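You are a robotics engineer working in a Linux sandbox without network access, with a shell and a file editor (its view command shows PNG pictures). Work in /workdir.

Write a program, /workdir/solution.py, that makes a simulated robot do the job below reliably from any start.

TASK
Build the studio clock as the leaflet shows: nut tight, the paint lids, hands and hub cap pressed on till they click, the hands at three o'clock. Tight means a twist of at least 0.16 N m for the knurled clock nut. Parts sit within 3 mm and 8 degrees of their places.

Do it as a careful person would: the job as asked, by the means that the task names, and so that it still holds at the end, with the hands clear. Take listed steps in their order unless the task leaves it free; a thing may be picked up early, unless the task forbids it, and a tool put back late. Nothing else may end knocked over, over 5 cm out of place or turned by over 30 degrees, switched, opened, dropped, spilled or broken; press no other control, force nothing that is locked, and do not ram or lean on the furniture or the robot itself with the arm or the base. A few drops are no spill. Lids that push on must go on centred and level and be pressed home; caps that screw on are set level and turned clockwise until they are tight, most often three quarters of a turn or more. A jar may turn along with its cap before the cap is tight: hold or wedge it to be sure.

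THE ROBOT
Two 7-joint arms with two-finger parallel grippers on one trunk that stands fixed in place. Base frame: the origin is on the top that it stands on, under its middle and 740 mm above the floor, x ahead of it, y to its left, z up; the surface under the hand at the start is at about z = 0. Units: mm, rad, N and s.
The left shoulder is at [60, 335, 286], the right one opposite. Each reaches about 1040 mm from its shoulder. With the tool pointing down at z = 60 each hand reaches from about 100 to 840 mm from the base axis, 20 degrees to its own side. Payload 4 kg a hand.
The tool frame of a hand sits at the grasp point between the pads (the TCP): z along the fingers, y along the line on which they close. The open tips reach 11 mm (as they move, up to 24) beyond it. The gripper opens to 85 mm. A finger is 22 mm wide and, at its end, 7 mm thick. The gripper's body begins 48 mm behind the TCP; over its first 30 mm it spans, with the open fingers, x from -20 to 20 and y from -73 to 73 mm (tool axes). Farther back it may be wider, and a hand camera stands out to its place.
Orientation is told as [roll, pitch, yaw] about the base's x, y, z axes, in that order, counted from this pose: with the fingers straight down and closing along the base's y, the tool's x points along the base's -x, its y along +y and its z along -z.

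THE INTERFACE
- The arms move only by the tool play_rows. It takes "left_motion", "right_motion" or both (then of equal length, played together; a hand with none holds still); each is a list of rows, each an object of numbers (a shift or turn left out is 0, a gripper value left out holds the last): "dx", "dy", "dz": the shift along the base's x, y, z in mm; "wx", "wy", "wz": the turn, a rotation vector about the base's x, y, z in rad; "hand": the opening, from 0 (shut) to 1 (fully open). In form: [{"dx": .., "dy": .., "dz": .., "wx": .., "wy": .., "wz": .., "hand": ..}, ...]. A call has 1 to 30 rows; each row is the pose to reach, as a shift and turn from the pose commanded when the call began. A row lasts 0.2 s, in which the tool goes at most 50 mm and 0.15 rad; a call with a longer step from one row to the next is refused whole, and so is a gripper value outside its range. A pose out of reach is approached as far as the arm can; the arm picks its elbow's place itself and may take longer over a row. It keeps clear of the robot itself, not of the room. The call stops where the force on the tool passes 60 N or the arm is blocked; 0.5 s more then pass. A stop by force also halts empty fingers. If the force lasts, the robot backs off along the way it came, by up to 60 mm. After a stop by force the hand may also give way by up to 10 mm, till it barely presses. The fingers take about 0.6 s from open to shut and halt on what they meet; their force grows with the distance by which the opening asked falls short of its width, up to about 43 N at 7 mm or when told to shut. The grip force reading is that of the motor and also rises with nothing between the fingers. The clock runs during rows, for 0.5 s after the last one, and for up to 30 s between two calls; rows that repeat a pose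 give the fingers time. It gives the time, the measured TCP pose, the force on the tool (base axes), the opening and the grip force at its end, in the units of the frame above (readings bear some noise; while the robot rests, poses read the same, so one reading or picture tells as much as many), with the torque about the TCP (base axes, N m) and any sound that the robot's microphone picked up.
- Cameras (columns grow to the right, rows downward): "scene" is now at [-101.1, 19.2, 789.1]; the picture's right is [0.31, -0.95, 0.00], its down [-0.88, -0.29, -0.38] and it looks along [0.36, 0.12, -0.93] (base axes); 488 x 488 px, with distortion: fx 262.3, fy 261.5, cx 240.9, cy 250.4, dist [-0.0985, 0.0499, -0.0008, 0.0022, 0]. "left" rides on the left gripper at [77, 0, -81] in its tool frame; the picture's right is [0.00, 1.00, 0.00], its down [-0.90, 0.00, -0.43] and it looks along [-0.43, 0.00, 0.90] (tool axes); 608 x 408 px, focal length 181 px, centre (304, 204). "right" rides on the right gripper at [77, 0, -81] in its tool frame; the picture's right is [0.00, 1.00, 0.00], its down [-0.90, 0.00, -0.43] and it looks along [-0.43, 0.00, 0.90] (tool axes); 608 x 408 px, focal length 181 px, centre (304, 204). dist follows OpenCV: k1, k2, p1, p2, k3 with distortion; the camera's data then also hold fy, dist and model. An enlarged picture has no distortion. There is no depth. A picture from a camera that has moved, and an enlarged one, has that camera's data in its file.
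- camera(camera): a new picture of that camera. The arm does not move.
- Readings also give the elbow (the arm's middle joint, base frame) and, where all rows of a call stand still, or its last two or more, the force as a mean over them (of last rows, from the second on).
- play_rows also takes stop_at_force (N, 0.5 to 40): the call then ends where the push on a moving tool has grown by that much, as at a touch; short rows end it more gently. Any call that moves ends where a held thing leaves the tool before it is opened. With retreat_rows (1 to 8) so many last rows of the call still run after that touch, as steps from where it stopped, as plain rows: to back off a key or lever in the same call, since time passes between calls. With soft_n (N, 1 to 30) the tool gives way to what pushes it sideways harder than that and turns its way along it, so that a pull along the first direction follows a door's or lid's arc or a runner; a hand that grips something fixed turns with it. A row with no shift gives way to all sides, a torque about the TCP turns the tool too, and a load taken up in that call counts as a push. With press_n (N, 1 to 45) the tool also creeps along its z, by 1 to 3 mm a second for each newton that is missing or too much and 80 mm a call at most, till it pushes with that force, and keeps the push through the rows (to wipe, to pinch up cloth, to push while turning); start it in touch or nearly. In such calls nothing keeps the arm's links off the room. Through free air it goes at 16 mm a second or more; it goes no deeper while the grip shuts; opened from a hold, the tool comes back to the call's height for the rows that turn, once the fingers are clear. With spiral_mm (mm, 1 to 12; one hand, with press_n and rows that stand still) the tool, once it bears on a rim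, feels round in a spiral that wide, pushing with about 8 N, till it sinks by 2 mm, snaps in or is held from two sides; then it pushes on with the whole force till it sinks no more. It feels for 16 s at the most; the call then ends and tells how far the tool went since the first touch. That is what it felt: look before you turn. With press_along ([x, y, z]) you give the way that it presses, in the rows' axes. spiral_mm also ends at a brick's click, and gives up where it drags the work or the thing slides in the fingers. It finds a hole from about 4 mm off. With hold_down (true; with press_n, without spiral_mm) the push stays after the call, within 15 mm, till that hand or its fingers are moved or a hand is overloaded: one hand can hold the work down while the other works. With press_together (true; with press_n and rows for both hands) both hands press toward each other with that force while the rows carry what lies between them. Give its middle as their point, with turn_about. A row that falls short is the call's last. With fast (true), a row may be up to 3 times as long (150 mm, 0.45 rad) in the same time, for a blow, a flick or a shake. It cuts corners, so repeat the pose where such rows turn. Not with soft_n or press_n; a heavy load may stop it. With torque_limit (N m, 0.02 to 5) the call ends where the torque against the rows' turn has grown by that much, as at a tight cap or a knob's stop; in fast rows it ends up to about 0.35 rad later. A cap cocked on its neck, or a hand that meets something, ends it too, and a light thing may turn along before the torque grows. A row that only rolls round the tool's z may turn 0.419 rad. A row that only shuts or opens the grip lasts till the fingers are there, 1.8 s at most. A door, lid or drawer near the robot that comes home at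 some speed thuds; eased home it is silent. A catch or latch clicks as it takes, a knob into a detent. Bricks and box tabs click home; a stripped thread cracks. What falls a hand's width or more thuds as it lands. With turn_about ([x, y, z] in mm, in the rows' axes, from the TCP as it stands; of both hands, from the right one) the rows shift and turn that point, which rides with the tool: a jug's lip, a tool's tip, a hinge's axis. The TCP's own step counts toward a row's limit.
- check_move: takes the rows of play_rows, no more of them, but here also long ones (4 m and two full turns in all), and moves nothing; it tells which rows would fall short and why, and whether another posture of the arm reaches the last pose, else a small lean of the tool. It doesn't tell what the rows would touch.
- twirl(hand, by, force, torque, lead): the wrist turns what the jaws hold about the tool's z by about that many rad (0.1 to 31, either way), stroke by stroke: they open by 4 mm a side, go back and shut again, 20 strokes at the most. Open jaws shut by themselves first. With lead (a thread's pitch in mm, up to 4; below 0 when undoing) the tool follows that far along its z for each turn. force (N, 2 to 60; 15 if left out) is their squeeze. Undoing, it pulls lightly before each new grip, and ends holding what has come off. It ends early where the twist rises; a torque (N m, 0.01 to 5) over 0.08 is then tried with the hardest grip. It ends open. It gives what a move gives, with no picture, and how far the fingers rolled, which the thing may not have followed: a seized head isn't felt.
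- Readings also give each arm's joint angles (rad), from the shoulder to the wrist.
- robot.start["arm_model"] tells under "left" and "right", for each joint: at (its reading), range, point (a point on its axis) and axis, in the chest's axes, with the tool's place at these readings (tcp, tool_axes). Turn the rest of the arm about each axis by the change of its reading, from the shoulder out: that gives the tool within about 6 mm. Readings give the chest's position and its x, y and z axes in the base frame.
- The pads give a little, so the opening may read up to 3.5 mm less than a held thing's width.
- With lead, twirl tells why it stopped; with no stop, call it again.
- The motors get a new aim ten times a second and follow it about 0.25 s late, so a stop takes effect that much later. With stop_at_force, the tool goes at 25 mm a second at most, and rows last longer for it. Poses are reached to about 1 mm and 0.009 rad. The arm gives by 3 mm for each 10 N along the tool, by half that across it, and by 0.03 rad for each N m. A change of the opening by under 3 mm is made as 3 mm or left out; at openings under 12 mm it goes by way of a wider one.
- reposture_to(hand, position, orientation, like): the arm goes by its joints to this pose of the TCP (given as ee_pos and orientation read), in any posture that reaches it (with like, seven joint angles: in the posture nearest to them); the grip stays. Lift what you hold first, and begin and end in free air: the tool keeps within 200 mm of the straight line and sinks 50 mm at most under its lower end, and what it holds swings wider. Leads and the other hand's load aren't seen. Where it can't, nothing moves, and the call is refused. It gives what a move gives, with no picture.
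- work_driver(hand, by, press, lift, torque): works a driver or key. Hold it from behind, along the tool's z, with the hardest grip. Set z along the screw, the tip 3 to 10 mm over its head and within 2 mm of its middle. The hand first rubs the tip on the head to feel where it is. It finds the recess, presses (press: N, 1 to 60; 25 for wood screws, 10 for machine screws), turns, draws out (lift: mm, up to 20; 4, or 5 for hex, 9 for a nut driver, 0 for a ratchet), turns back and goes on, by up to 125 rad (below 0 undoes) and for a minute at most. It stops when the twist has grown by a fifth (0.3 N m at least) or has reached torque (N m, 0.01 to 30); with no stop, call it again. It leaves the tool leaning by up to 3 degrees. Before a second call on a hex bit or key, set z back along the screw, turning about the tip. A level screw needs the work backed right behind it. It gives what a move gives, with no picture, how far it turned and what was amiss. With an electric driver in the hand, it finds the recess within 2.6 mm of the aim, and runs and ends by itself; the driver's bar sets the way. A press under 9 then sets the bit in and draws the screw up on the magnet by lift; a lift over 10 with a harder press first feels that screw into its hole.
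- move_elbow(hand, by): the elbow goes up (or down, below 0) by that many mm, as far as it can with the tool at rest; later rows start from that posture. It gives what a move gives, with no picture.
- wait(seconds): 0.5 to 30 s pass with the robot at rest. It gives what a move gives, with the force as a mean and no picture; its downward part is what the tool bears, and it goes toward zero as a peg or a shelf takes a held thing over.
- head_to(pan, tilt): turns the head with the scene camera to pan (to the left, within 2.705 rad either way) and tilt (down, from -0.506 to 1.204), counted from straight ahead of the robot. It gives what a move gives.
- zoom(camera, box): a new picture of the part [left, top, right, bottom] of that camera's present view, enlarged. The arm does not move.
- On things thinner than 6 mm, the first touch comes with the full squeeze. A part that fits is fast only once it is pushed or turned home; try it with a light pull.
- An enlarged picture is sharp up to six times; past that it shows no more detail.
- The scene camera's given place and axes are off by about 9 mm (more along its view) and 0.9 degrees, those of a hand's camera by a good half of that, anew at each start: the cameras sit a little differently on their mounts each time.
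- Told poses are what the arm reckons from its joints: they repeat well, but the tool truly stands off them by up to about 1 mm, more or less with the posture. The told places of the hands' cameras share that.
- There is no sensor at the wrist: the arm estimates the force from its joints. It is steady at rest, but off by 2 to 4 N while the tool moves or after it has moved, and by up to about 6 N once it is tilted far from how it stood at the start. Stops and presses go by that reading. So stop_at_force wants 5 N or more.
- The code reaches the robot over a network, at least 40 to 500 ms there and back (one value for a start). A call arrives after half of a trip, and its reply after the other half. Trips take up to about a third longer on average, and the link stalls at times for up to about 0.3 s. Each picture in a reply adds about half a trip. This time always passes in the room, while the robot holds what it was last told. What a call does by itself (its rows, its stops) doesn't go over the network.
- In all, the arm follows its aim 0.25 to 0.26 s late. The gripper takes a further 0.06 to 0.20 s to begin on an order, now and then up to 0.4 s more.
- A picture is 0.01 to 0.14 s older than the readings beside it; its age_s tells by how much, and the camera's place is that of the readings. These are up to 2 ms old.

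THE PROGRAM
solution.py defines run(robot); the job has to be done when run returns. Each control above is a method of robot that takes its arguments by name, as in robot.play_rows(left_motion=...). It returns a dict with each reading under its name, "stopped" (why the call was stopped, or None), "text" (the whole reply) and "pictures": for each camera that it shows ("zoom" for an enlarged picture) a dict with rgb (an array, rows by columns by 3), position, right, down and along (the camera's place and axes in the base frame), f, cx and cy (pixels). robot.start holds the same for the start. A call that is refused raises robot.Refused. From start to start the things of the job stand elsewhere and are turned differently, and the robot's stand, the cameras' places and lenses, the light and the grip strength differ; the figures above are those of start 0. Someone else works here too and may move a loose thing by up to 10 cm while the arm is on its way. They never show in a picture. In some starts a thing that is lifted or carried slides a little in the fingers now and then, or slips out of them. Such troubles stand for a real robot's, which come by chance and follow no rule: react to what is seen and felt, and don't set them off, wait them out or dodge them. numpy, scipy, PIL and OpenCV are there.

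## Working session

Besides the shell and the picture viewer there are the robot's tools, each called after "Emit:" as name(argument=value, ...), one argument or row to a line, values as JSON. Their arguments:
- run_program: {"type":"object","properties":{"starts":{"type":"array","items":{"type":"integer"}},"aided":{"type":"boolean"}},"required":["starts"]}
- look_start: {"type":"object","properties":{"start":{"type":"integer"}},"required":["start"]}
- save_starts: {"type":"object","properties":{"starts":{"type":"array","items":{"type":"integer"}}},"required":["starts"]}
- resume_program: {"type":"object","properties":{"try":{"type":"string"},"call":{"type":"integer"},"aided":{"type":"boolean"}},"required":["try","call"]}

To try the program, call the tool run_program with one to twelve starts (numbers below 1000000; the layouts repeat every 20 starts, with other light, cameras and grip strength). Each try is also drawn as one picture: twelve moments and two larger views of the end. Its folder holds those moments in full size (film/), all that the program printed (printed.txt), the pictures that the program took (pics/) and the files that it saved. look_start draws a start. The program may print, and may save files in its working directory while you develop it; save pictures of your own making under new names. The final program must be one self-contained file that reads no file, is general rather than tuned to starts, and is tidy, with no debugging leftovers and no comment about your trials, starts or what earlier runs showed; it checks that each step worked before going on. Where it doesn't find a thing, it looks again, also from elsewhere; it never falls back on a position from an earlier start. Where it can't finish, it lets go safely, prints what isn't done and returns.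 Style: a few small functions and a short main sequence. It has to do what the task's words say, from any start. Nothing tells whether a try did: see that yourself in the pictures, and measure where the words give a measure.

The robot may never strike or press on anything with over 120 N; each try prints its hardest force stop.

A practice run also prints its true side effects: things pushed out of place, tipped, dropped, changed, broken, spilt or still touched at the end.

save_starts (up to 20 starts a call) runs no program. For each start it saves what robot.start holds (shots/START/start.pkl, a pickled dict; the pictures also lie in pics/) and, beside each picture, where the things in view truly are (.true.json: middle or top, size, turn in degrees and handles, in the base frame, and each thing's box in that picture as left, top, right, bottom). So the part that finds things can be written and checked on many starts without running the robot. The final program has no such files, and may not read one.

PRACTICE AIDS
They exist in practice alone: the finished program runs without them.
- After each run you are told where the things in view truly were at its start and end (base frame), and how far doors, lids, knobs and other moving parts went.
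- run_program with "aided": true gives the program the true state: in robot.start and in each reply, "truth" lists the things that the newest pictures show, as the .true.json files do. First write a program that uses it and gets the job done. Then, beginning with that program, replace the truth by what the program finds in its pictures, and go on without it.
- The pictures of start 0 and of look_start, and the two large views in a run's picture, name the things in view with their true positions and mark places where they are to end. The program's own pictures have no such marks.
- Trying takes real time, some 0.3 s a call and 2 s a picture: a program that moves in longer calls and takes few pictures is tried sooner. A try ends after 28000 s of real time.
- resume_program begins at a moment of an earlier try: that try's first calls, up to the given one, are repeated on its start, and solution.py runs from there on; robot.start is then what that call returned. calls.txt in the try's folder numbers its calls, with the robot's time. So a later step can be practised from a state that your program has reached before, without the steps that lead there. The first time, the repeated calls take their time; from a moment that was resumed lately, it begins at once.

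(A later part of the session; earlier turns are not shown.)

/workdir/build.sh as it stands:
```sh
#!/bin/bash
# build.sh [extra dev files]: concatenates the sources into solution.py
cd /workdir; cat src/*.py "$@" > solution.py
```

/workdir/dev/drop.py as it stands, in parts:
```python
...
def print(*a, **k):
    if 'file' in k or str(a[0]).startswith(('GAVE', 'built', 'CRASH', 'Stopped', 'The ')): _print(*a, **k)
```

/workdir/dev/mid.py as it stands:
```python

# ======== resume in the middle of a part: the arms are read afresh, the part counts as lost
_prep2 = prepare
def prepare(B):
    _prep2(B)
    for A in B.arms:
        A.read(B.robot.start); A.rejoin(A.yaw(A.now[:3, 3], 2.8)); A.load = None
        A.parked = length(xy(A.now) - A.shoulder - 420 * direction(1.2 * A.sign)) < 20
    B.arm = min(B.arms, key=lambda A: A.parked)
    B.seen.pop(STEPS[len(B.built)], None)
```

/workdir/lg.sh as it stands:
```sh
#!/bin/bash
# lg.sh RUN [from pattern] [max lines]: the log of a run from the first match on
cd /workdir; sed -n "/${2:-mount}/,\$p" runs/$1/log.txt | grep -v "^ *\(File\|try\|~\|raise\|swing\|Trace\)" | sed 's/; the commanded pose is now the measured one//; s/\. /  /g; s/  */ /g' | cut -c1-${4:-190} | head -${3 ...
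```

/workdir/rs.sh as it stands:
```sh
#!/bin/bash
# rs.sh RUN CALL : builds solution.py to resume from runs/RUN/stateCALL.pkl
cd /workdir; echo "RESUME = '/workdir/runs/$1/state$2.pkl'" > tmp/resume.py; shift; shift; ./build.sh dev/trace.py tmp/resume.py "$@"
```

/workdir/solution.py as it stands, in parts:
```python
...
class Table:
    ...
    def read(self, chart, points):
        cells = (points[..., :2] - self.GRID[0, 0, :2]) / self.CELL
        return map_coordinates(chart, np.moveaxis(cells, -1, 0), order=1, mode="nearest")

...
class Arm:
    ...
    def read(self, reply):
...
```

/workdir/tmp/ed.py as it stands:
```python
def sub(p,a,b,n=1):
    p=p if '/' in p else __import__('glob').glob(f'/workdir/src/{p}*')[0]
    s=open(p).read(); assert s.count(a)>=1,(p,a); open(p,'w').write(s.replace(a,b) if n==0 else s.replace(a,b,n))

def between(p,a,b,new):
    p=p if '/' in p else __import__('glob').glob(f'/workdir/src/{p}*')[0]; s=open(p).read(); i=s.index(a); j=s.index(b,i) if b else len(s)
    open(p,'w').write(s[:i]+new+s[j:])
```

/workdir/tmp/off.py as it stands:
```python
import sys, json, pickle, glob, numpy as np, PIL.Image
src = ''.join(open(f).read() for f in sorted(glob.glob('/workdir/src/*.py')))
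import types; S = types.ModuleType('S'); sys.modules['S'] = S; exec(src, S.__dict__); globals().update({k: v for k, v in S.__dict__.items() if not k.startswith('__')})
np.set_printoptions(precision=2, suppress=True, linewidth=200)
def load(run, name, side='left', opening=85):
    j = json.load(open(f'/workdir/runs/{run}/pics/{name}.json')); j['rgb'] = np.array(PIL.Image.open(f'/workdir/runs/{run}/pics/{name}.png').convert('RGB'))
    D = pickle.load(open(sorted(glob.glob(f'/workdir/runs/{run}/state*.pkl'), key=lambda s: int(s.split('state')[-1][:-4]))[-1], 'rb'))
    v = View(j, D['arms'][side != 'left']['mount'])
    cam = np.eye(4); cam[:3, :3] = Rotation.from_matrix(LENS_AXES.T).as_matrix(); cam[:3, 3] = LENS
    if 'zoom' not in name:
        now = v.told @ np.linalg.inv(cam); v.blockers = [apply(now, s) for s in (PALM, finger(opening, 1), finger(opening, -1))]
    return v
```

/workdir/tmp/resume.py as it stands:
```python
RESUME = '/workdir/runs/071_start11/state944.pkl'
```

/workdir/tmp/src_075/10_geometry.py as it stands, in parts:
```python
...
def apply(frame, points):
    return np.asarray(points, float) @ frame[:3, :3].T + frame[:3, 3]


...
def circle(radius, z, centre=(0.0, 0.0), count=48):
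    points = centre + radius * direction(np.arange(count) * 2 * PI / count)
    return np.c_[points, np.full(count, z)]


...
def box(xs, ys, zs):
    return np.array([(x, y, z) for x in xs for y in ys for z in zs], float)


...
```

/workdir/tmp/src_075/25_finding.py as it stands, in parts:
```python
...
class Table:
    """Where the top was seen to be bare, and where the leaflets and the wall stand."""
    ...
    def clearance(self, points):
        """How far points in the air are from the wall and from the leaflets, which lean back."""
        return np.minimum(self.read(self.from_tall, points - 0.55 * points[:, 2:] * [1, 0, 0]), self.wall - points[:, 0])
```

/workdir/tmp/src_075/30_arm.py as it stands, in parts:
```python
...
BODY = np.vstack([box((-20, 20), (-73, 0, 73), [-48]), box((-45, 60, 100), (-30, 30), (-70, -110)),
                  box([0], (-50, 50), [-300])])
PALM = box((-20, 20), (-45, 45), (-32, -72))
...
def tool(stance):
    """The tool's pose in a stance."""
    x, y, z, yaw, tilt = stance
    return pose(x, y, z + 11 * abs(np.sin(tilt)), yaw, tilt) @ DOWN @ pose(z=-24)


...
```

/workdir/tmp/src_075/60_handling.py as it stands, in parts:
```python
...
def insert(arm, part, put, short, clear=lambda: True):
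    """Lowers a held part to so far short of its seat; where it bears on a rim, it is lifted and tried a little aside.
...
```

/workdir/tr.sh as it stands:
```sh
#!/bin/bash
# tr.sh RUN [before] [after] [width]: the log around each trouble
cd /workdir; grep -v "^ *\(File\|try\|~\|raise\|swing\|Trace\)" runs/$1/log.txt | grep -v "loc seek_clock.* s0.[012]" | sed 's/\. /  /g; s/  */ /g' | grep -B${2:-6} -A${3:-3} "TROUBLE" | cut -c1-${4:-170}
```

```bash
cd /workdir && cat > tmp/fa.py <<'E'
import sys; sys.path.insert(0,'/workdir/tmp')
from off import *
D=pickle.load(open(sorted(glob.glob('/workdir/runs/075_start11/state*.pkl'))[0],'rb'))
T=Table.__new__(Table); T.__dict__.update(D['table']); print('wall',T.wall)
tall=T.GRID[T.from_tall<0]; sel=tall[(tall[:,1]>-300)&(tall[:,1]<600)&(tall[:,0]<T.wall)]
for y in range(-300,600,50):
    r=sel[abs(sel[:,1]-y)<8]; print(y, r[:,0].min() if len(r) else None, end='; ')
st=np.array([370.53,-120.69,5,0.52,1.0]); F=tool(st); w=apply(F,(0,0,-307)); print('\nwrist',w, 'body',T.clearance(apply(F,BODY)).min())
sh=np.array([60,335,286.])
for k in (0,.1,.2,.3,.4,.5): p=w+(sh-w)*k; print(k,p,T.clearance(p[None]))
E
python3 tmp/fa.py; grep -n "set_down left" -A1 runs/075_start11/log.txt | cut -c1-50; ls runs/075_start11/film
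```

```text
wall 720.0
-300 None; -250 None; -200 None; -150 None; -100 None; -50 None; 0 None; 50 528.0; 100 528.0; 150 528.0; 200 528.0; 250 528.0; 300 528.0; 350 536.0; 400 536.0; 450 None; 500 None; 550 None; 
wrist [612.24  17.7  193.1 ] body 45.36936011488961
0 [612.24  17.7  193.1 ] [23.1]
0.1 [557.02  49.43 202.39] [82.3]
0.2 [501.79  81.16 211.68] [142.63]
0.3 [446.57 112.89 220.97] [202.96]
0.4 [391.34 144.62 230.26] [263.3]
0.5 [336.12 176.35 239.55] [323.63]
35:   set_down left hub cap #992 t1968
36-     move stopped in row [ 370.53 -120.69 9.75 
00_0s.png
01_61s.png
02_120s.png
03_219s.png
04_343s.png
05_476s.png
06_733s.png
07_956s.png
08_1186s.png
09_1464s.png
10_1719s.png
11_2041s.png
```

```bash
cd /workdir && python3 - <<'E'
import sys; sys.path.insert(0,'/workdir/tmp')
from ed import *
sub('30', "box([0], (-50, 50), [-300])])", "circle(50, -300, count=8)])")
E
python3 tmp/fa.py | grep wrist; ./rs.sh 071_start11 944 dev/mid.py
```

```text
wrist [612.24  17.7  193.1 ] body -19.983958558621026
```

Emit:
resume_program(
  try="071_start11",
  call=1039,
  aided=true,
)

```text
start 11: the program ran to its end; ended at 2286 s after 194 calls; force stops 0; side effects: none; picture: runs/076_start11/film.png
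truly, at the start (base frame, mm): clock back middle [300.0, 218.0, 15.0], turned 170.0 degrees; clock movement middle [575.0, -75.0, 31.0], turned 148.0 degrees; rubber gasket middle [240.0, 40.0, 17.0], turned -90.0 degrees; wooden palette middle [252.0, 501.0, 34.0], turned 1.0 degrees; brass washer middle [290.0, 40.0, 17.0], turned -90.0 degrees; knurled clock nut middle [337.0, 8.0, 13.0], turned -114.0 degrees; yellow paint lid middle [115.0, 15.0, 11.0], turned 127.0 degrees; orange paint lid middle [267.0, -95.0, 11.0], turned -48.0 degrees; red paint lid middle [466.0, -106.0, 11.0], turned 123.0 degrees; pink paint lid middle [346.0, -52.0, 11.0], turned -86.0 degrees; purple paint lid middle [335.0, -200.0, 11.0], turned -116.0 degrees; blue paint lid middle [278.0, -153.0, 11.0], turned 89.0 degrees; teal paint lid middle [175.0, -34.0, 11.0], turned -120.0 degrees; green paint lid middle [462.0, -49.0, 11.0], turned 87.0 degrees; brown paint lid middle [192.0, -82.0, 11.0], turned -116.0 degrees; black paint lid middle [417.0, -130.0, 11.0], turned -100.0 degrees
truly, at the end (base frame, mm): clock back middle [299.0, 219.0, 15.0], turned -99.0 degrees; wooden palette middle [304.0, 254.0, 26.0], turned -99.0 degrees; brass washer middle [298.0, 219.0, 31.0], turned 35.0 degrees; knurled clock nut middle [298.0, 219.0, 36.0], turned -151.0 degrees; yellow paint lid middle [378.0, 207.0, 36.0], turned -138.0 degrees; orange paint lid middle [361.0, 169.0, 36.0], turned -57.0 degrees; red paint lid middle [328.0, 144.0, 36.0], turned 33.0 degrees; pink paint lid middle [286.0, 140.0, 36.0], turned -50.0 degrees; purple paint lid middle [248.0, 156.0, 36.0], turned -94.0 degrees; blue paint lid middle [224.0, 190.0, 36.0], turned 143.0 degrees; teal paint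 lid middle [219.0, 231.0, 36.0], turned -99.0 degrees; green paint lid middle [236.0, 269.0, 36.0], turned 64.0 degrees; brown paint lid middle [269.0, 293.0, 36.0], turned 74.0 degrees; black paint lid middle [311.0, 298.0, 36.0], turned -65.0 degrees; grey paint lid middle [348.0, 281.0, 36.0], turned -159.0 degrees; white paint lid middle [373.0, 248.0, 36.0], turned 12.0 degrees
#1069 hub cap is not where it was
built 20 cpu 70
```

```bash
cd /workdir && ./lg.sh 076_start11 "mount hub" 200 150 | grep "make_room\|righting\|TROUBLE\|tumbled\|sits\|snap\|measure\|leant"; ./build.sh; python3 tmp/lint.py; cp solution.py tmp/clean_077.py; cp -r src tmp/src_077; python3 -c "import ast;ast.parse(open('solution.py').read())"; grep -n "#" solution.py | grep -v "^[0-9]*:# ---" | cut -c1-150
```

```text
 sits False
 loc measure v5 s0.75 [ 370.06 -208.23 -1.34 0 0 ] d [ 0.08 -1.87 -1.34] 0.0
 tumbled v6 v7 0.59 [ 369.94 -206.25 11.13] axis [-0.02 -0.05 -1 ]
 choose_righting 4.6 right [ 371.48 -202.24 0.6 -5.08 -0.6 ] [ 368.11 -118.91 -5.43 -3.67 0.8 ]
 loc measure v8 s0.55 [ 370.49 -112.92 3.58 -113.09 0 ] d [ 0.93 -0.05 -4.12] 0.0
 tumbled v9 v10 0.64 [ 367.41 -117.81 5.59] axis [0.36 0.93 0.04]
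 choose_righting 1.4 right [ 367.67 -117.16 0.6 -1.94 -0.6 ] [ 340 -196.84 -6.16 -1.57 0.8 ]
 loc measure v11 s0.27 [ 342.72 -196.96 5.08 -67.4 0 ] d [ 1.06 2.43 -2.41] 0.0
 tumbled v12 v13 0.57 [ 338.18 -201.16 7.27] axis [0.95 0.3 0.05]
 choose_righting 1.4 right [ 338.28 -201.13 1.48 -2.84 -0.6 ] [ 280.54 -135.93 -6.98 -1.05 0.8 ]
 loc measure v14 s0.94 [ 275.98 -119.59 2.22 54.56 0 ] d [ 0.25 -0.71 -4.53] 0.0
 tumbled v15 v16 0.46 [ 274.32 -119.59 7.9 ] axis [ 0.61 -0.24 -0.75]
 choose_righting 6.7 left [ 277.69 -120.88 0.6 2.78 -0.4 ] [191.33 -90 -0.75 0 1 ]
 loc measure v17 s0.02 [ 195.59 -90.49 0.63 -111.24 0 ] d [-0.14 1.17 0.02] 0.0
 tumbled v18 v19 -0.09 [199.29 -96.34 12.64] axis [-0.49 -0 0.87]
 !! TROUBLE the hub cap is not where it was
 loc measure v20 s0.46 [ 185.45 -171.36 -1.8 -111.24 0 ] d [ 1.62 3.3 -1.8 ] 0.0
 tumbled v21 v22 0.79 [ 183.62 -176.68 10.66] axis [ 0.1 0.66 -0.75]
 choose_righting 3.1 right [ 183.36 -178.42 0.6 -1.72 -0.6 ] [ 265.7 -151.2 -4.84 -1.05 0.8 ]
 loc measure v23 s0.90 [ 273.61 -158.24 -0.16 -98.56 0 ] d [ 0.33 -0.09 -3.73] 0.0
 press 22 None [298.38 219.73 71.67 -1.74 -0 ] F[-1.9 -2.5 22.4] o0.0 heard: snap
 sits True
 sits True
 sits True
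 sits True
long search 25
long spot 25
place_movement unused locals {'bench'}
place_gasket unused locals {'bench'}
place_palette unused locals {'bench'}
place_washer unused locals {'bench'}
place_snap unused locals {'bench'}
1894 lines
128:# The clock's frame: x toward three o'clock, y toward twelve, the origin under the shaft.
132:BOARD = [(-102 * share, 11 * share, 107.5 - 30.5 * share) for share in np.linspace(0, 1, 5)]    # the palette as discs
137:FREE_THREAD = 33.0      # the angle by which the nut spins down before it can bear on the washer
161:# As they show once a picture is balanced so that the table has its colour.
200:# Marks tell a thing by the colours at points of it; the first point is the one to search for.
234:    seat: np.ndarray            # its place in the clock's frame
235:    width: float = 0.0          # between the pads
236:    gape: float = 0.0           # the opening that lets it go
237:    tip: float = 0.0            # how high above its foot the finger tips end
238:    squeeze: float = 0.0        # the opening asked while it is held
239:    middle: tuple = (0, 0, 5)   # the point between the pads, before the turn of the grip
241:    grounds: tuple = (0, 8)     # the heights at which it may lie, the likeliest first
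242:    yaws: int = 1               # how many turns to try when looking for it
243:    keyed: bool = False         # whether its turn matters
244:    leans: tuple = ()           # the angles from upright at which it may also come to rest
245:    fuss: float = 5             # the cost of fitting it with the tool tilted
269:stem = replace(movement, width=9.8, gape=24, tip=20, middle=(0, 0, 26), grips=tuple(angles(24)))  # the movement by its shaft
662:CARRY = 90.0    # height of the finger tips on the way
663:LANE = 330.0    # long ways keep this near to the robot, off the leaflet
667:# The robot's own mast, with the bracket at its foot, and its shoulders: middle and radius.
727:        self.clicked = False    # whether the part at hand was heard to snap home
728:        self.load = None        # the pose of a held part in the tool's frame
729:        self.source = None      # the stance in which it was taken
777:    # Moving
920:        self.arm = self.arms[0]     # the arm at work
921:        self.clock = None           # the clock's frame
922:        self.shaft = np.zeros(2)    # the shaft's place in that frame
923:        self.built = []             # the parts that are on the clock
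924:        self.placed = None          # the part that was last let go at its seat
925:        self.wound = 0.0            # how far the nut has been turned down
926:        self.seen = {}              # the newest sighting of each loose part
927:        self.wary = False           # whether a try at the present part has failed
928:        self.doubts = []            # (part, spot) pairs at which taking the part has failed
929:        self.misses = []            # stances in which a grip has failed
930:        self.rail = None            # the pose of the rail that the gasket and the washer lie on
1137:    final: bool = True      # false if the part is only taken to a spare place
1138:    handle: Part = None     # what is gripped, if that is not the part's body
```

```bash
cd /workdir && ./build.sh dev/trace.py
```

```text
(no output)
```

Emit:
run_program(
  starts=[125,128,130,131,153,134,137,139,140,143,147,149],
)

```text
start 125: the program ran to its end; ended at 1499 s after 799 calls; force stops 0; side effects: none; picture: runs/077_start125/film.png
truly, at the start (base frame, mm): clock back middle [297.0, 248.0, 15.0], turned -64.0 degrees; clock movement middle [496.0, -143.0, 31.0], turned 103.0 degrees; rubber gasket middle [226.0, 38.0, 17.0], turned -87.0 degrees; wooden palette middle [275.0, 524.0, 34.0], turned -7.0 degrees; brass washer middle [275.0, 41.0, 17.0], turned -87.0 degrees; knurled clock nut middle [337.0, 2.0, 13.0], turned -110.0 degrees; yellow paint lid middle [110.0, 11.0, 11.0], turned 61.0 degrees; orange paint lid middle [155.0, -96.0, 11.0], turned -77.0 degrees; red paint lid middle [253.0, -46.0, 11.0], turned 73.0 degrees; pink paint lid middle [368.0, -50.0, 11.0], turned -91.0 degrees; purple paint lid middle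 [375.0, -201.0, 11.0], turned 38.0 degrees; blue paint lid middle [370.0, -151.0, 11.0], turned 2.0 degrees; teal paint lid middle [303.0, -50.0, 11.0], turned -99.0 degrees; green paint lid middle [414.0, -52.0, 11.0], turned -93.0 degrees; brown paint lid middle [282.0, -178.0, 11.0], turned 65.0 degrees; black paint lid middle [485.0, -78.0, 11.0], turned -96.0 degrees
truly, at the end (base frame, mm): clock back middle [296.0, 246.0, 15.0], turned 10.0 degrees; wooden palette middle [261.0, 239.0, 26.0], turned 11.0 degrees; brass washer middle [296.0, 246.0, 31.0], turned -139.0 degrees; knurled clock nut middle [296.0, 246.0, 36.0], turned -88.0 degrees; yellow paint lid middle [282.0, 325.0, 36.0], turned 11.0 degrees; orange paint lid middle [323.0, 321.0, 36.0], turned -98.0 degrees; red paint lid middle [357.0, 298.0, 36.0], turned 99.0 degrees; pink paint lid middle [375.0, 261.0, 36.0], turned -36.0 degrees; purple paint lid middle [372.0, 219.0, 36.0], turned 65.0 degrees; blue paint lid middle [348.0, 185.0, 36.0], turned 28.0 degrees; teal paint lid middle [311.0, 167.0, 36.0], turned -133.0 degrees; green paint lid middle [270.0, 171.0, 36.0], turned 23.0 degrees; brown paint lid middle [236.0, 194.0, 36.0], turned 47.0 degrees; black paint lid middle [218.0, 231.0, 36.0], turned -99.0 degrees; grey paint lid middle [221.0, 273.0, 36.0], turned -147.0 degrees; white paint lid middle [245.0, 307.0, 36.0], turned 33.0 degrees
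#103 gasket is not between fingers
#409 orange lid is not where it was
built 20 cpu 146

start 128: the program ran to its end; ended at 1397 s after 740 calls; force stops 0; side effects: none; picture: runs/077_start128/film.png
truly, at the start (base frame, mm): clock back middle [243.0, 162.0, 15.0], turned 27.0 degrees; clock movement middle [430.0, -307.0, 31.0], turned -45.0 degrees; rubber gasket middle [200.0, -55.0, 17.0], turned -90.0 degrees; wooden palette middle [319.0, 474.0, 34.0], turned -14.0 degrees; brass washer middle [250.0, -55.0, 17.0], turned -90.0 degrees; knurled clock nut middle [249.0, -94.0, 13.0], turned 59.0 degrees; yellow paint lid middle [187.0, -143.0, 11.0], turned -101.0 degrees; orange paint lid middle [70.0, -208.0, 11.0], turned -90.0 degrees; red paint lid middle [356.0, -283.0, 11.0], turned -83.0 degrees; pink paint lid middle [362.0, -154.0, 11.0], turned -101.0 degrees; purple paint lid middle [261.0, -233.0, 11.0], turned -95.0 degrees; blue paint lid middle [470.0, -184.0, 11.0], turned -65.0 degrees; teal paint lid middle [318.0, -142.0, 11.0], turned -98.0 degrees; green paint lid middle [420.0, -136.0, 11.0], turned -89.0 degrees; brown paint lid middle [204.0, -231.0, 11.0], turned 167.0 degrees; black paint lid middle [383.0, -230.0, 11.0], turned -80.0 degrees
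truly, at the end (base frame, mm): clock back middle [245.0, 161.0, 15.0], turned 25.0 degrees; wooden palette middle [213.0, 146.0, 26.0], turned 26.0 degrees; brass washer middle [245.0, 161.0, 31.0], turned -156.0 degrees; knurled clock nut middle [245.0, 161.0, 36.0], turned 32.0 degrees; yellow paint lid middle [211.0, 234.0, 36.0], turned -166.0 degrees; orange paint lid middle [251.0, 241.0, 36.0], turned 108.0 degrees; red paint lid middle [290.0, 227.0, 36.0], turned -74.0 degrees; pink paint lid middle [317.0, 196.0, 36.0], turned -91.0 degrees; purple paint lid middle [325.0, 155.0, 36.0], turned -39.0 degrees; blue paint lid middle [311.0, 116.0, 36.0], turned -25.0 degrees; teal paint lid middle [280.0, 89.0, 36.0], turned -163.0 degrees; green paint lid middle [239.0, 82.0, 36.0], turned -49.0 degrees; brown paint lid middle [200.0, 95.0, 36.0], turned -168.0 degrees; black paint lid middle [173.0, 127.0, 36.0], turned -81.0 degrees; grey paint lid middle [165.0, 168.0, 36.0], turned -33.0 degrees; white paint lid middle [179.0, 207.0, 36.0], turned 128.0 degrees
built 20 cpu 118

start 130: the program ran to its end; ended at 1871 s after 957 calls; force stops 0; side effects: none; picture: runs/077_start130/film.png
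truly, at the start (base frame, mm): clock back middle [266.0, 307.0, 15.0], turned -82.0 degrees; clock movement middle [501.0, -125.0, 31.0], turned -172.0 degrees; rubber gasket middle [158.0, 125.0, 17.0], turned -90.0 degrees; wooden palette middle [286.0, 552.0, 34.0], turned 3.0 degrees; brass washer middle [208.0, 125.0, 17.0], turned -90.0 degrees; knurled clock nut middle [255.0, 124.0, 13.0], turned -90.0 degrees; yellow paint lid middle [102.0, 16.0, 11.0], turned 134.0 degrees; orange paint lid middle [122.0, -165.0, 11.0], turned 11.0 degrees; red paint lid middle [322.0, -182.0, 11.0], turned 153.0 degrees; pink paint lid middle [465.0, 94.0, 11.0], turned 120.0 degrees; purple paint lid middle [181.0, -129.0, 11.0], turned -34.0 degrees; blue paint lid middle [477.0, -38.0, 11.0], turned -103.0 degrees; teal paint lid middle [240.0, 14.0, 11.0], turned -89.0 degrees; green paint lid middle [343.0, -18.0, 11.0], turned -111.0 degrees; brown paint lid middle [166.0, -42.0, 11.0], turned 54.0 degrees; black paint lid middle [391.0, 19.0, 11.0], turned -121.0 degrees
truly, at the end (base frame, mm): clock back middle [270.0, 306.0, 15.0], turned -147.0 degrees; wooden palette middle [300.0, 325.0, 26.0], turned -147.0 degrees; brass washer middle [270.0, 305.0, 31.0], turned -178.0 degrees; knurled clock nut middle [270.0, 305.0, 36.0], turned -62.0 degrees; yellow paint lid middle [313.0, 238.0, 36.0], turned 76.0 degrees; orange paint lid middle [273.0, 225.0, 36.0], turned 134.0 degrees; red paint lid middle [233.0, 234.0, 36.0], turned 156.0 degrees; pink paint lid middle [202.0, 262.0, 36.0], turned 122.0 degrees; purple paint lid middle [190.0, 301.0, 36.0], turned 29.0 degrees; blue paint lid middle [199.0, 342.0, 36.0], turned 170.0 degrees; teal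 paint lid middle [226.0, 372.0, 36.0], turned -113.0 degrees; green paint lid middle [266.0, 385.0, 36.0], turned -64.0 degrees; brown paint lid middle [306.0, 376.0, 36.0], turned -169.0 degrees; black paint lid middle [337.0, 348.0, 36.0], turned -93.0 degrees; grey paint lid middle [350.0, 309.0, 36.0], turned -95.0 degrees; white paint lid middle [341.0, 268.0, 36.0], turned -18.0 degrees
#203 palette does not go in
#521 right arm  row 11 (right hand): held thing left tool; comman
#562 teal lid is not where it was
#589 teal lid does not go home
built 20 cpu 154

start 131: the program ran to its end; ended at 1825 s after 863 calls; force stops 0; side effects: none; picture: runs/077_start131/film.png
truly, at the start (base frame, mm): clock back middle [300.0, 218.0, 15.0], turned 170.0 degrees; clock movement middle [575.0, -75.0, 31.0], turned 148.0 degrees; rubber gasket middle [240.0, 40.0, 17.0], turned -90.0 degrees; wooden palette middle [252.0, 501.0, 34.0], turned 1.0 degrees; brass washer middle [290.0, 40.0, 17.0], turned -90.0 degrees; knurled clock nut middle [337.0, 8.0, 13.0], turned -114.0 degrees; yellow paint lid middle [115.0, 15.0, 11.0], turned 127.0 degrees; orange paint lid middle [267.0, -95.0, 11.0], turned -48.0 degrees; red paint lid middle [466.0, -106.0, 11.0], turned 123.0 degrees; pink paint lid middle [346.0, -52.0, 11.0], turned -86.0 degrees; purple paint lid middle [335.0, -200.0, 11.0], turned -116.0 degrees; blue paint lid middle [278.0, -153.0, 11.0], turned 89.0 degrees; teal paint lid middle [175.0, -34.0, 11.0], turned -120.0 degrees; green paint lid middle [462.0, -49.0, 11.0], turned 87.0 degrees; brown paint lid middle [192.0, -82.0, 11.0], turned -116.0 degrees; black paint lid middle [417.0, -130.0, 11.0], turned -100.0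 degrees
truly, at the end (base frame, mm): clock back middle [300.0, 219.0, 15.0], turned -139.0 degrees; wooden palette middle [327.0, 242.0, 26.0], turned -140.0 degrees; brass washer middle [300.0, 219.0, 31.0], turned 39.0 degrees; knurled clock nut middle [300.0, 218.0, 36.0], turned -124.0 degrees; yellow paint lid middle [352.0, 158.0, 36.0], turned 62.0 degrees; orange paint lid middle [314.0, 140.0, 36.0], turned -22.0 degrees; red paint lid middle [273.0, 143.0, 36.0], turned 118.0 degrees; pink paint lid middle [239.0, 167.0, 36.0], turned -61.0 degrees; purple paint lid middle [221.0, 204.0, 36.0], turned -121.0 degrees; blue paint lid middle [225.0, 245.0, 36.0], turned 69.0 degrees; teal paint lid middle [248.0, 280.0, 36.0], turned -124.0 degrees; green paint lid middle [285.0, 297.0, 36.0], turned 113.0 degrees; brown paint lid middle [327.0, 294.0, 36.0], turned -106.0 degrees; black paint lid middle [361.0, 271.0, 36.0], turned -90.0 degrees; grey paint lid middle [379.0, 233.0, 36.0], turned -140.0 degrees; white paint lid middle [375.0, 192.0, 36.0], turned -41.0 degrees
#671 right arm  row 9 (right hand): held thing left tool; command
#717 right arm  row 22 (right hand): held thing left tool; comman
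#783 right arm  row 19 (right hand): held thing left tool; comman
built 20 cpu 176

start 153: the program ran to its end; ended at 1646 s after 775 calls; force stops 0; side effects: none; picture: runs/077_start153/film.png
truly, at the start (base frame, mm): clock back middle [249.0, 640.0, 15.0], turned 121.0 degrees; clock movement middle [560.0, 211.0, 31.0], turned 54.0 degrees; rubber gasket middle [240.0, 440.0, 17.0], turned -90.0 degrees; wooden palette middle [283.0, 969.0, 34.0], turned 17.0 degrees; brass washer middle [290.0, 440.0, 17.0], turned -90.0 degrees; knurled clock nut middle [341.0, 410.0, 13.0], turned -82.0 degrees; orange paint lid middle [164.0, 207.0, 11.0], turned 106.0 degrees; red paint lid middle [254.0, 182.0, 11.0], turned -168.0 degrees; pink paint lid middle [360.0, 357.0, 11.0], turned -96.0 degrees; purple paint lid middle [206.0, 269.0, 11.0], turned 118.0 degrees; blue paint lid middle [449.0, 291.0, 11.0], turned 102.0 degrees; teal paint lid middle [193.0, 361.0, 11.0], turned -119.0 degrees; green paint lid middle [408.0, 358.0, 11.0], turned -90.0 degrees; brown paint lid middle [158.0, 311.0, 11.0], turned 24.0 degrees; black paint lid middle [477.0, 344.0, 11.0], turned -78.0 degrees; grey paint lid middle [393.0, 299.0, 11.0], turned -60.0 degrees
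truly, at the end (base frame, mm): clock back middle [249.0, 640.0, 15.0], turned 43.0 degrees; wooden palette middle [222.0, 616.0, 26.0], turned 42.0 degrees; brass washer middle [249.0, 640.0, 31.0], turned -49.0 degrees; knurled clock nut middle [249.0, 640.0, 36.0], turned -9.0 degrees; yellow paint lid middle [195.0, 699.0, 36.0], turned -150.0 degrees; pink paint lid middle [308.0, 694.0, 36.0], turned 36.0 degrees; purple paint lid middle [327.0, 657.0, 36.0], turned 145.0 degrees; blue paint lid middle [325.0, 615.0, 36.0], turned -171.0 degrees; teal paint lid middle [303.0, 581.0, 36.0], turned -3.0 degrees; green paint lid middle [266.0, 562.0, 36.0], turned -123.0 degrees; brown paint lid middle [224.0, 564.0, 36.0], turned -114.0 degrees; black paint lid middle [190.0, 586.0, 36.0], turned -80.0 degrees; grey paint lid middle [171.0, 623.0, 36.0], turned -93.0 degrees; short clock hand middle [259.0, 649.0, 48.0], turned 42.0 degrees; long clock hand middle [235.0, 656.0, 56.0], turned 43.0 degrees; brass hub cap middle [249.0, 640.0, 66.0], turned -3.0 degrees
#429 left arm was stopped: fell short
built 20 cpu 111

start 134: the program ran to its end; ended at 1327 s after 762 calls; force stops 0; side effects: none; picture: runs/077_start134/film.png
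truly, at the start (base frame, mm): clock back middle [333.0, 261.0, 15.0], turned -33.0 degrees; clock movement middle [554.0, -65.0, 31.0], turned 72.0 degrees; rubber gasket middle [216.0, 52.0, 17.0], turned -92.0 degrees; wooden palette middle [389.0, 578.0, 34.0], turned -6.0 degrees; brass washer middle [266.0, 50.0, 17.0], turned -92.0 degrees; knurled clock nut middle [317.0, 61.0, 13.0], turned 143.0 degrees; yellow paint lid middle [136.0, 0.0, 11.0], turned 25.0 degrees; orange paint lid middle [265.0, -260.0, 11.0], turned -22.0 degrees; red paint lid middle [275.0, -204.0, 11.0], turned 101.0 degrees; pink paint lid middle [253.0, -47.0, 11.0], turned -105.0 degrees; purple paint lid middle [325.0, -152.0, 11.0], turned -85.0 degrees; blue paint lid middle [409.0, -82.0, 11.0], turned -86.0 degrees; teal paint lid middle [319.0, -37.0, 11.0], turned -86.0 degrees; green paint lid middle [459.0, -32.0, 11.0], turned -108.0 degrees; brown paint lid middle [153.0, -68.0, 11.0], turned 39.0 degrees; black paint lid middle [359.0, -104.0, 11.0], turned -27.0 degrees
truly, at the end (base frame, mm): clock back middle [333.0, 259.0, 15.0], turned -50.0 degrees; wooden palette middle [310.0, 287.0, 26.0], turned -50.0 degrees; brass washer middle [333.0, 260.0, 31.0], turned -141.0 degrees; knurled clock nut middle [333.0, 259.0, 36.0], turned 77.0 degrees; yellow paint lid middle [394.0, 311.0, 36.0], turned 3.0 degrees; orange paint lid middle [412.0, 273.0, 36.0], turned 51.0 degrees; red paint lid middle [408.0, 232.0, 36.0], turned 112.0 degrees; pink paint lid middle [384.0, 198.0, 36.0], turned -49.0 degrees; purple paint lid middle [347.0, 181.0, 36.0], turned -134.0 degrees; blue paint lid middle [306.0, 184.0, 36.0], turned -60.0 degrees; teal paint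 lid middle [272.0, 208.0, 36.0], turned -76.0 degrees; green paint lid middle [254.0, 246.0, 36.0], turned -83.0 degrees; brown paint lid middle [258.0, 287.0, 36.0], turned -71.0 degrees; black paint lid middle [281.0, 321.0, 36.0], turned -17.0 degrees; grey paint lid middle [319.0, 338.0, 36.0], turned 142.0 degrees; white paint lid middle [360.0, 335.0, 36.0], turned -93.0 degrees
#393 orange lid is not between fingers
built 20 cpu 124

start 137: the program ran to its end; ended at 1492 s after 776 calls; force stops 0; side effects: none; picture: runs/077_start137/film.png
truly, at the start (base frame, mm): clock back middle [359.0, 284.0, 15.0], turned -109.0 degrees; clock movement middle [497.0, -110.0, 31.0], turned 34.0 degrees; rubber gasket middle [214.0, 65.0, 17.0], turned -87.0 degrees; wooden palette middle [293.0, 563.0, 34.0], turned 1.0 degrees; brass washer middle [264.0, 68.0, 17.0], turned -87.0 degrees; knurled clock nut middle [321.0, 83.0, 13.0], turned -28.0 degrees; yellow paint lid middle [223.0, -30.0, 11.0], turned -103.0 degrees; orange paint lid middle [162.0, -129.0, 11.0], turned 114.0 degrees; red paint lid middle [355.0, -180.0, 11.0], turned 17.0 degrees; pink paint lid middle [353.0, -26.0, 11.0], turned -89.0 degrees; purple paint lid middle [323.0, -257.0, 11.0], turned 27.0 degrees; blue paint lid middle [340.0, -89.0, 11.0], turned -94.0 degrees; teal paint lid middle [310.0, -21.0, 11.0], turned -93.0 degrees; green paint lid middle [395.0, -42.0, 11.0], turned -72.0 degrees; brown paint lid middle [94.0, 61.0, 11.0], turned 21.0 degrees; black paint lid middle [420.0, -100.0, 11.0], turned -116.0 degrees
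truly, at the end (base frame, mm): wooden palette middle [338.0, 312.0, 26.0], turned -59.0 degrees; brass washer middle [357.0, 281.0, 31.0], turned -135.0 degrees; knurled clock nut middle [357.0, 281.0, 36.0], turned -76.0 degrees; yellow paint lid middle [426.0, 322.0, 36.0], turned -13.0 degrees; orange paint lid middle [437.0, 282.0, 36.0], turned 27.0 degrees; red paint lid middle [427.0, 242.0, 36.0], turned 64.0 degrees; pink paint lid middle [398.0, 212.0, 36.0], turned -71.0 degrees; purple paint lid middle [358.0, 201.0, 36.0], turned -31.0 degrees; blue paint lid middle [318.0, 211.0, 36.0], turned -78.0 degrees; teal paint lid middle [288.0, 240.0, 36.0], turned -136.0 degrees; green paint lid middle [277.0, 280.0, 36.0], turned -10.0 degrees; brown paint lid middle [287.0, 320.0, 36.0], turned -173.0 degrees; black paint lid middle [316.0, 350.0, 36.0], turned -114.0 degrees; grey paint lid middle [356.0, 361.0, 36.0], turned 74.0 degrees; white paint lid middle [396.0, 351.0, 36.0], turned 57.0 degrees; short clock hand middle [364.0, 270.0, 48.0], turned -59.0 degrees
#409 yellow lid is not where it was
#625 right arm was stopped: fell short
built 20 cpu 129

start 139: the program ran to its end; ended at 1462 s after 751 calls; force stops 0; side effects: none; picture: runs/077_start139/film.png
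truly, at the start (base frame, mm): clock back middle [267.0, 210.0, 15.0], turned 40.0 degrees; clock movement middle [431.0, -142.0, 31.0], turned -102.0 degrees; rubber gasket middle [153.0, -14.0, 17.0], turned -87.0 degrees; wooden palette middle [217.0, 524.0, 34.0], turned 5.0 degrees; knurled clock nut middle [250.0, -9.0, 13.0], turned -87.0 degrees; yellow paint lid middle [160.0, -101.0, 11.0], turned 69.0 degrees; orange paint lid middle [180.0, -261.0, 11.0], turned -130.0 degrees; red paint lid middle [303.0, -230.0, 11.0], turned 45.0 degrees; pink paint lid middle [304.0, -92.0, 11.0], turned -87.0 degrees; purple paint lid middle [330.0, -284.0, 11.0], turned 64.0 degrees; blue paint lid middle [173.0, -156.0, 11.0], turned -64.0 degrees; teal paint lid middle [260.0, -121.0, 11.0], turned -76.0 degrees; green paint lid middle [363.0, -97.0, 11.0], turned -93.0 degrees; brown paint lid middle [-29.0, -110.0, 11.0], turned 41.0 degrees; black paint lid middle [340.0, -163.0, 11.0], turned -97.0 degrees; grey paint lid middle [256.0, -336.0, 11.0], turned 151.0 degrees
truly, at the end (base frame, mm): wooden palette middle [277.0, 244.0, 26.0], turned -104.0 degrees; brass washer middle [268.0, 209.0, 31.0], turned -164.0 degrees; knurled clock nut middle [268.0, 208.0, 36.0], turned 156.0 degrees; yellow paint lid middle [346.0, 189.0, 36.0], turned 100.0 degrees; orange paint lid middle [326.0, 153.0, 36.0], turned -129.0 degrees; red paint lid middle [291.0, 132.0, 36.0], turned 75.0 degrees; pink paint lid middle [249.0, 131.0, 36.0], turned -56.0 degrees; purple paint lid middle [213.0, 151.0, 36.0], turned 81.0 degrees; blue paint lid middle [192.0, 186.0, 36.0], turned -32.0 degrees; teal paint lid middle [191.0, 228.0, 36.0], turned -105.0 degrees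; green paint lid middle [211.0, 264.0, 36.0], turned -62.0 degrees; brown paint lid middle [246.0, 285.0, 36.0], turned 118.0 degrees; black paint lid middle [288.0, 286.0, 36.0], turned -35.0 degrees; grey paint lid middle [324.0, 266.0, 36.0], turned -133.0 degrees; white paint lid middle [345.0, 231.0, 36.0], turned -122.0 degrees; short clock hand middle [265.0, 196.0, 48.0], turned -104.0 degrees
built 20 cpu 119

start 140: the program ran to its end; ended at 1286 s after 757 calls; force stops 0; side effects: none; picture: runs/077_start140/film.png
truly, at the start (base frame, mm): clock back middle [269.0, 181.0, 15.0], turned 96.0 degrees; clock movement middle [465.0, -250.0, 31.0], turned -164.0 degrees; rubber gasket middle [240.0, -10.0, 17.0], turned -90.0 degrees; wooden palette middle [317.0, 469.0, 34.0], turned 17.0 degrees; brass washer middle [290.0, -10.0, 17.0], turned -90.0 degrees; knurled clock nut middle [331.0, 14.0, 13.0], turned 11.0 degrees; yellow paint lid middle [146.0, 33.0, 11.0], turned -41.0 degrees; orange paint lid middle [179.0, -164.0, 11.0], turned 160.0 degrees; red paint lid middle [356.0, -208.0, 11.0], turned 40.0 degrees; pink paint lid middle [365.0, -90.0, 11.0], turned -104.0 degrees; purple paint lid middle [205.0, -248.0, 11.0], turned -165.0 degrees; blue paint lid middle [347.0, -157.0, 11.0], turned -76.0 degrees; teal paint lid middle [191.0, 27.0, 11.0], turned -101.0 degrees; green paint lid middle [416.0, -96.0, 11.0], turned -118.0 degrees; brown paint lid middle [217.0, -116.0, 11.0], turned -62.0 degrees; black paint lid middle [417.0, -161.0, 11.0], turned -83.0 degrees
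truly, at the end (base frame, mm): clock back middle [269.0, 182.0, 15.0], turned 7.0 degrees; wooden palette middle [234.0, 177.0, 26.0], turned 7.0 degrees; brass washer middle [269.0, 182.0, 31.0], turned -159.0 degrees; knurled clock nut middle [269.0, 182.0, 36.0], turned -59.0 degrees; yellow paint lid middle [259.0, 261.0, 36.0], turned -64.0 degrees; orange paint lid middle [300.0, 256.0, 36.0], turned -178.0 degrees; red paint lid middle [333.0, 230.0, 36.0], turned 48.0 degrees; pink paint lid middle [349.0, 192.0, 36.0], turned -52.0 degrees; purple paint lid middle [343.0, 151.0, 36.0], turned 157.0 degrees; blue paint lid middle [318.0, 118.0, 36.0], turned -39.0 degrees; teal paint lid middle [279.0, 103.0, 36.0], turned -95.0 degrees; green paint lid middle [238.0, 108.0, 36.0], turned -94.0 degrees; brown paint lid middle [206.0, 133.0, 36.0], turned -100.0 degrees; black paint lid middle [190.0, 172.0, 36.0], turned -76.0 degrees; grey paint lid middle [195.0, 213.0, 36.0], turned -153.0 degrees; white paint lid middle [221.0, 246.0, 36.0], turned -162.0 degrees
#67 right arm  row 5 (right hand): held thing left tool; command
built 20 cpu 143

start 143: the program ran to its end; ended at 1373 s after 714 calls; force stops 0; side effects: none; picture: runs/077_start143/film.png
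truly, at the start (base frame, mm): clock back middle [301.0, 399.0, 15.0], turned 156.0 degrees; clock movement middle [10.0, 132.0, 31.0], turned 55.0 degrees; rubber gasket middle [190.0, 190.0, 17.0], turned -90.0 degrees; wooden palette middle [197.0, 714.0, 34.0], turned 18.0 degrees; brass washer middle [240.0, 190.0, 17.0], turned -90.0 degrees; knurled clock nut middle [287.0, 190.0, 13.0], turned -90.0 degrees; yellow paint lid middle [186.0, 94.0, 11.0], turned -78.0 degrees; orange paint lid middle [78.0, 32.0, 11.0], turned -49.0 degrees; red paint lid middle [355.0, 10.0, 11.0], turned 81.0 degrees; pink paint lid middle [303.0, 108.0, 11.0], turned -90.0 degrees; purple paint lid middle [219.0, -33.0, 11.0], turned -10.0 degrees; blue paint lid middle [309.0, 57.0, 11.0], turned -53.0 degrees; teal paint lid middle [262.0, 102.0, 11.0], turned -97.0 degrees; green paint lid middle [345.0, 106.0, 11.0], turned -93.0 degrees; brown paint lid middle [153.0, 22.0, 11.0], turned -96.0 degrees; black paint lid middle [440.0, 51.0, 11.0], turned -116.0 degrees
truly, at the end (base frame, mm): clock back middle [300.0, 399.0, 15.0], turned -76.0 degrees; wooden palette middle [291.0, 434.0, 26.0], turned -76.0 degrees; brass washer middle [300.0, 399.0, 31.0], turned -107.0 degrees; knurled clock nut middle [300.0, 399.0, 36.0], turned -132.0 degrees; yellow paint lid middle [377.0, 419.0, 36.0], turned 27.0 degrees; orange paint lid middle [377.0, 377.0, 36.0], turned -109.0 degrees; red paint lid middle [356.0, 342.0, 36.0], turned 80.0 degrees; pink paint lid middle [319.0, 322.0, 36.0], turned -76.0 degrees; purple paint lid middle [278.0, 322.0, 36.0], turned 34.0 degrees; blue paint lid middle [242.0, 344.0, 36.0], turned -49.0 degrees; teal paint lid middle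 [222.0, 380.0, 36.0], turned -49.0 degrees; green paint lid middle [223.0, 421.0, 36.0], turned -32.0 degrees; brown paint lid middle [244.0, 457.0, 36.0], turned -52.0 degrees; black paint lid middle [280.0, 477.0, 36.0], turned -117.0 degrees; grey paint lid middle [322.0, 476.0, 36.0], turned -108.0 degrees; white paint lid middle [357.0, 455.0, 36.0], turned -42.0 degrees
built 20 cpu 124

start 147: the program ran to its end; ended at 1639 s after 756 calls; force stops 0; side effects: none; picture: runs/077_start147/film.png
truly, at the start (base frame, mm): clock back middle [268.0, 279.0, 15.0], turned -109.0 degrees; clock movement middle [507.0, -45.0, 31.0], turned 142.0 degrees; rubber gasket middle [132.0, 53.0, 17.0], turned -88.0 degrees; wooden palette middle [337.0, 547.0, 34.0], turned 1.0 degrees; brass washer middle [182.0, 54.0, 17.0], turned -88.0 degrees; knurled clock nut middle [184.0, 11.0, 13.0], turned 110.0 degrees; yellow paint lid middle [167.0, -40.0, 11.0], turned -164.0 degrees; orange paint lid middle [100.0, -83.0, 11.0], turned -95.0 degrees; red paint lid middle [430.0, -146.0, 11.0], turned 70.0 degrees; pink paint lid middle [486.0, 36.0, 11.0], turned -3.0 degrees; purple paint lid middle [338.0, -201.0, 11.0], turned 21.0 degrees; blue paint lid middle [351.0, -123.0, 11.0], turned -78.0 degrees; teal paint lid middle [226.0, -62.0, 11.0], turned -56.0 degrees; green paint lid middle [346.0, -53.0, 11.0], turned -104.0 degrees; brown paint lid middle [258.0, -126.0, 11.0], turned -4.0 degrees; black paint lid middle [431.0, -57.0, 11.0], turned -126.0 degrees
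truly, at the end (base frame, mm): clock back middle [267.0, 277.0, 15.0], turned -146.0 degrees; wooden palette middle [297.0, 298.0, 26.0], turned -146.0 degrees; brass washer middle [267.0, 277.0, 31.0], turned 2.0 degrees; knurled clock nut middle [267.0, 277.0, 36.0], turned 97.0 degrees; yellow paint lid middle [312.0, 211.0, 36.0], turned -131.0 degrees; orange paint lid middle [273.0, 198.0, 36.0], turned -91.0 degrees; red paint lid middle [232.0, 206.0, 36.0], turned 71.0 degrees; pink paint lid middle [201.0, 233.0, 36.0], turned -44.0 degrees; purple paint lid middle [187.0, 272.0, 36.0], turned 40.0 degrees; blue paint lid middle [195.0, 313.0, 36.0], turned -104.0 degrees; teal paint lid middle [222.0, 344.0, 36.0], turned -37.0 degrees; green paint lid middle [262.0, 357.0, 36.0], turned -70.0 degrees; brown paint lid middle [302.0, 349.0, 36.0], turned 14.0 degrees; black paint lid middle [334.0, 322.0, 36.0], turned -92.0 degrees; grey paint lid middle [347.0, 283.0, 36.0], turned -171.0 degrees; white paint lid middle [339.0, 242.0, 36.0], turned -109.0 degrees
built 20 cpu 121

start 149: the program ran to its end; ended at 1409 s after 736 calls; force stops 0; side effects: none; picture: runs/077_start149/film.png
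truly, at the start (base frame, mm): clock back middle [324.0, 220.0, 15.0], turned 158.0 degrees; clock movement middle [432.0, -325.0, 31.0], turned 74.0 degrees; rubber gasket middle [229.0, 17.0, 17.0], turned -89.0 degrees; wooden palette middle [317.0, 504.0, 34.0], turned -1.0 degrees; brass washer middle [279.0, 18.0, 17.0], turned -89.0 degrees; knurled clock nut middle [326.0, 19.0, 13.0], turned -89.0 degrees; yellow paint lid middle [178.0, 55.0, 11.0], turned -107.0 degrees; orange paint lid middle [195.0, -222.0, 11.0], turned -99.0 degrees; red paint lid middle [366.0, -220.0, 11.0], turned -63.0 degrees; pink paint lid middle [354.0, -79.0, 11.0], turned -80.0 degrees; purple paint lid middle [314.0, -252.0, 11.0], turned -113.0 degrees; blue paint lid middle [462.0, -67.0, 11.0], turned -92.0 degrees; teal paint lid middle [207.0, -96.0, 11.0], turned -94.0 degrees; green paint lid middle [411.0, -93.0, 11.0], turned -70.0 degrees; brown paint lid middle [146.0, -102.0, 11.0], turned 41.0 degrees; black paint lid middle [373.0, -136.0, 11.0], turned -81.0 degrees
truly, at the end (base frame, mm): clock back middle [326.0, 220.0, 15.0], turned -1.0 degrees; wooden palette middle [290.0, 220.0, 26.0], turned 0.0 degrees; brass washer middle [326.0, 219.0, 31.0], turned -151.0 degrees; knurled clock nut middle [326.0, 220.0, 36.0], turned 168.0 degrees; yellow paint lid middle [327.0, 300.0, 36.0], turned -32.0 degrees; orange paint lid middle [367.0, 289.0, 36.0], turned -99.0 degrees; red paint lid middle [396.0, 259.0, 36.0], turned -63.0 degrees; pink paint lid middle [406.0, 219.0, 36.0], turned -21.0 degrees; purple paint lid middle [395.0, 179.0, 36.0], turned -128.0 degrees; blue paint lid middle [366.0, 150.0, 36.0], turned -62.0 degrees; teal paint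 lid middle [326.0, 140.0, 36.0], turned -95.0 degrees; green paint lid middle [286.0, 151.0, 36.0], turned -101.0 degrees; brown paint lid middle [257.0, 180.0, 36.0], turned 40.0 degrees; black paint lid middle [246.0, 220.0, 36.0], turned -82.0 degrees; grey paint lid middle [257.0, 260.0, 36.0], turned 151.0 degrees; white paint lid middle [287.0, 289.0, 36.0], turned -43.0 degrees
built 20 cpu 122
```

```bash
cd /workdir; ./build.sh; for s in 153 137 134; do echo == $s; ./tr.sh 077_start$s 4 1 190; done; echo == 130; ./tr.sh 077_start130 9 0 150 | tail -12; grep -c "leant" runs/077_*/log.txt | grep -v ":0"
```

```text
== 153
 bring teal lid #425 t885
 reaches NO left hand would fall short: row 6, 7, 8, 9, 10, 11, 12, 13, 14, 15, 16, 17 (row 6: joint 6, 7 at its end (1 is at the shoulder); short by 9.0 mm and 0.122 rad; another posture of
 choose 2.8 left [191.89 361.66 9.17 3.4 -0.32] [301 578.98 33.07 3.61 -0.32] final True 
 move fell short [274.08 472.22 89.17 2 -0 ] F[ 0.4 -0.9 -1.1] o85.1 left hand out of reach, approached as far as the arm can: row 17 (row 17: joint 6, 7 at its end (1 is at the shoulder); s
 !! TROUBLE the left arm was stopped: fell short
 recover teal lid #429 t895
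== 137
 lower 0.7 [224.79 -30.32 42.3 1.31 0 ] F[0.8 1.1 2.6] o34.8 
 loc measure v117 s0.00 [229.2 -23.57 0.62 0 0 ] d [4.35 6.3 0 ] 0.0
 crossing [226.24 -30.09 12.88]
 tumbled v118 v119 -0.05 [229.94 -37.07 18.13] axis [-0.58 0.82 0.03]
 !! TROUBLE the yellow lid is not where it was
 recover yellow lid #409 t779
--
 lower -0.1 [94.01 61.15 7.56 -2.35 -0.32] F[1.3 0.4 0.3] o35.7 
 grip 0 -> [94.01 61.25 7.76 -2.35 -0.32] F[1.2 0.5 0.6] o23.5 
 hover right brown lid #622 t1206
 move fell short [206.77 209.87 90.16 -0.52 -0.32] F[ 0.4 -1.5 0.1] o23.5 right hand out of reach, approached as far as the arm can: row 2 (row 2: the arm would meet the other arm; short by 
 !! TROUBLE the right arm was stopped: fell short
 recover brown lid #625 t1213
== 134
 lower 0.2 [ 264.9 -259.85 7.88 1.57 -0 ] F[0.6 0.4 2.4] o35.3 
 grip 0 -> [ 264.9 -259.85 7.88 1.57 -0 ] F[0.6 0.4 2.5] o0.0 
 grip 0 -> [ 264.9 -259.85 7.88 1.57 -0 ] F[0.6 0.3 2.3] o0.0 
 grip 0 -> [ 264.9 -259.85 7.88 1.57 -0 ] F[0.7 0.7 2.3] o0.0 
 !! TROUBLE the orange lid is not between the fingers
 recover orange lid #393 t694
== 130
 !! TROUBLE the teal lid is not where it was
--
 press 22 None [221.7 366.42 24.34 1.05 0.33] F[ 0.2 3.1 22.8] o0.0 
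 press 22 None [221.7 366.37 24.3 1.05 0.34] F[ 0.1 2.2 22.7] o0.0 
 press 30 None [221.64 366.42 24.19 1.04 0.35] F[-0.2 2.2 30.3] o0.0 
 press 38 None [221.74 366.42 24.09 1.04 0.35] F[-0.1 2 37.3] o0.0 
 press 45 None [221.72 366.48 24.09 1.04 0.35] F[ 0.1 2 44.2] o0.0 
 press 45 None [221.74 366.52 24.09 1.04 0.35] F[ 0.2 2 44.4] o0.0 
 press 1.5 None [221.67 366.5 24.59 1.05 0.35] F[-1.2 1.9 2.4] o0.0 
 grip 12 -> [221.48 366.42 25.29 1.05 0.35] F[-0.2 4.2 4.6] o12.2 
 grip 40 -> [221.82 365.39 81.95 1.05 0.32] F[0.3 0.9 0.6] o39.9 
 !! TROUBLE the teal lid does not go home
```

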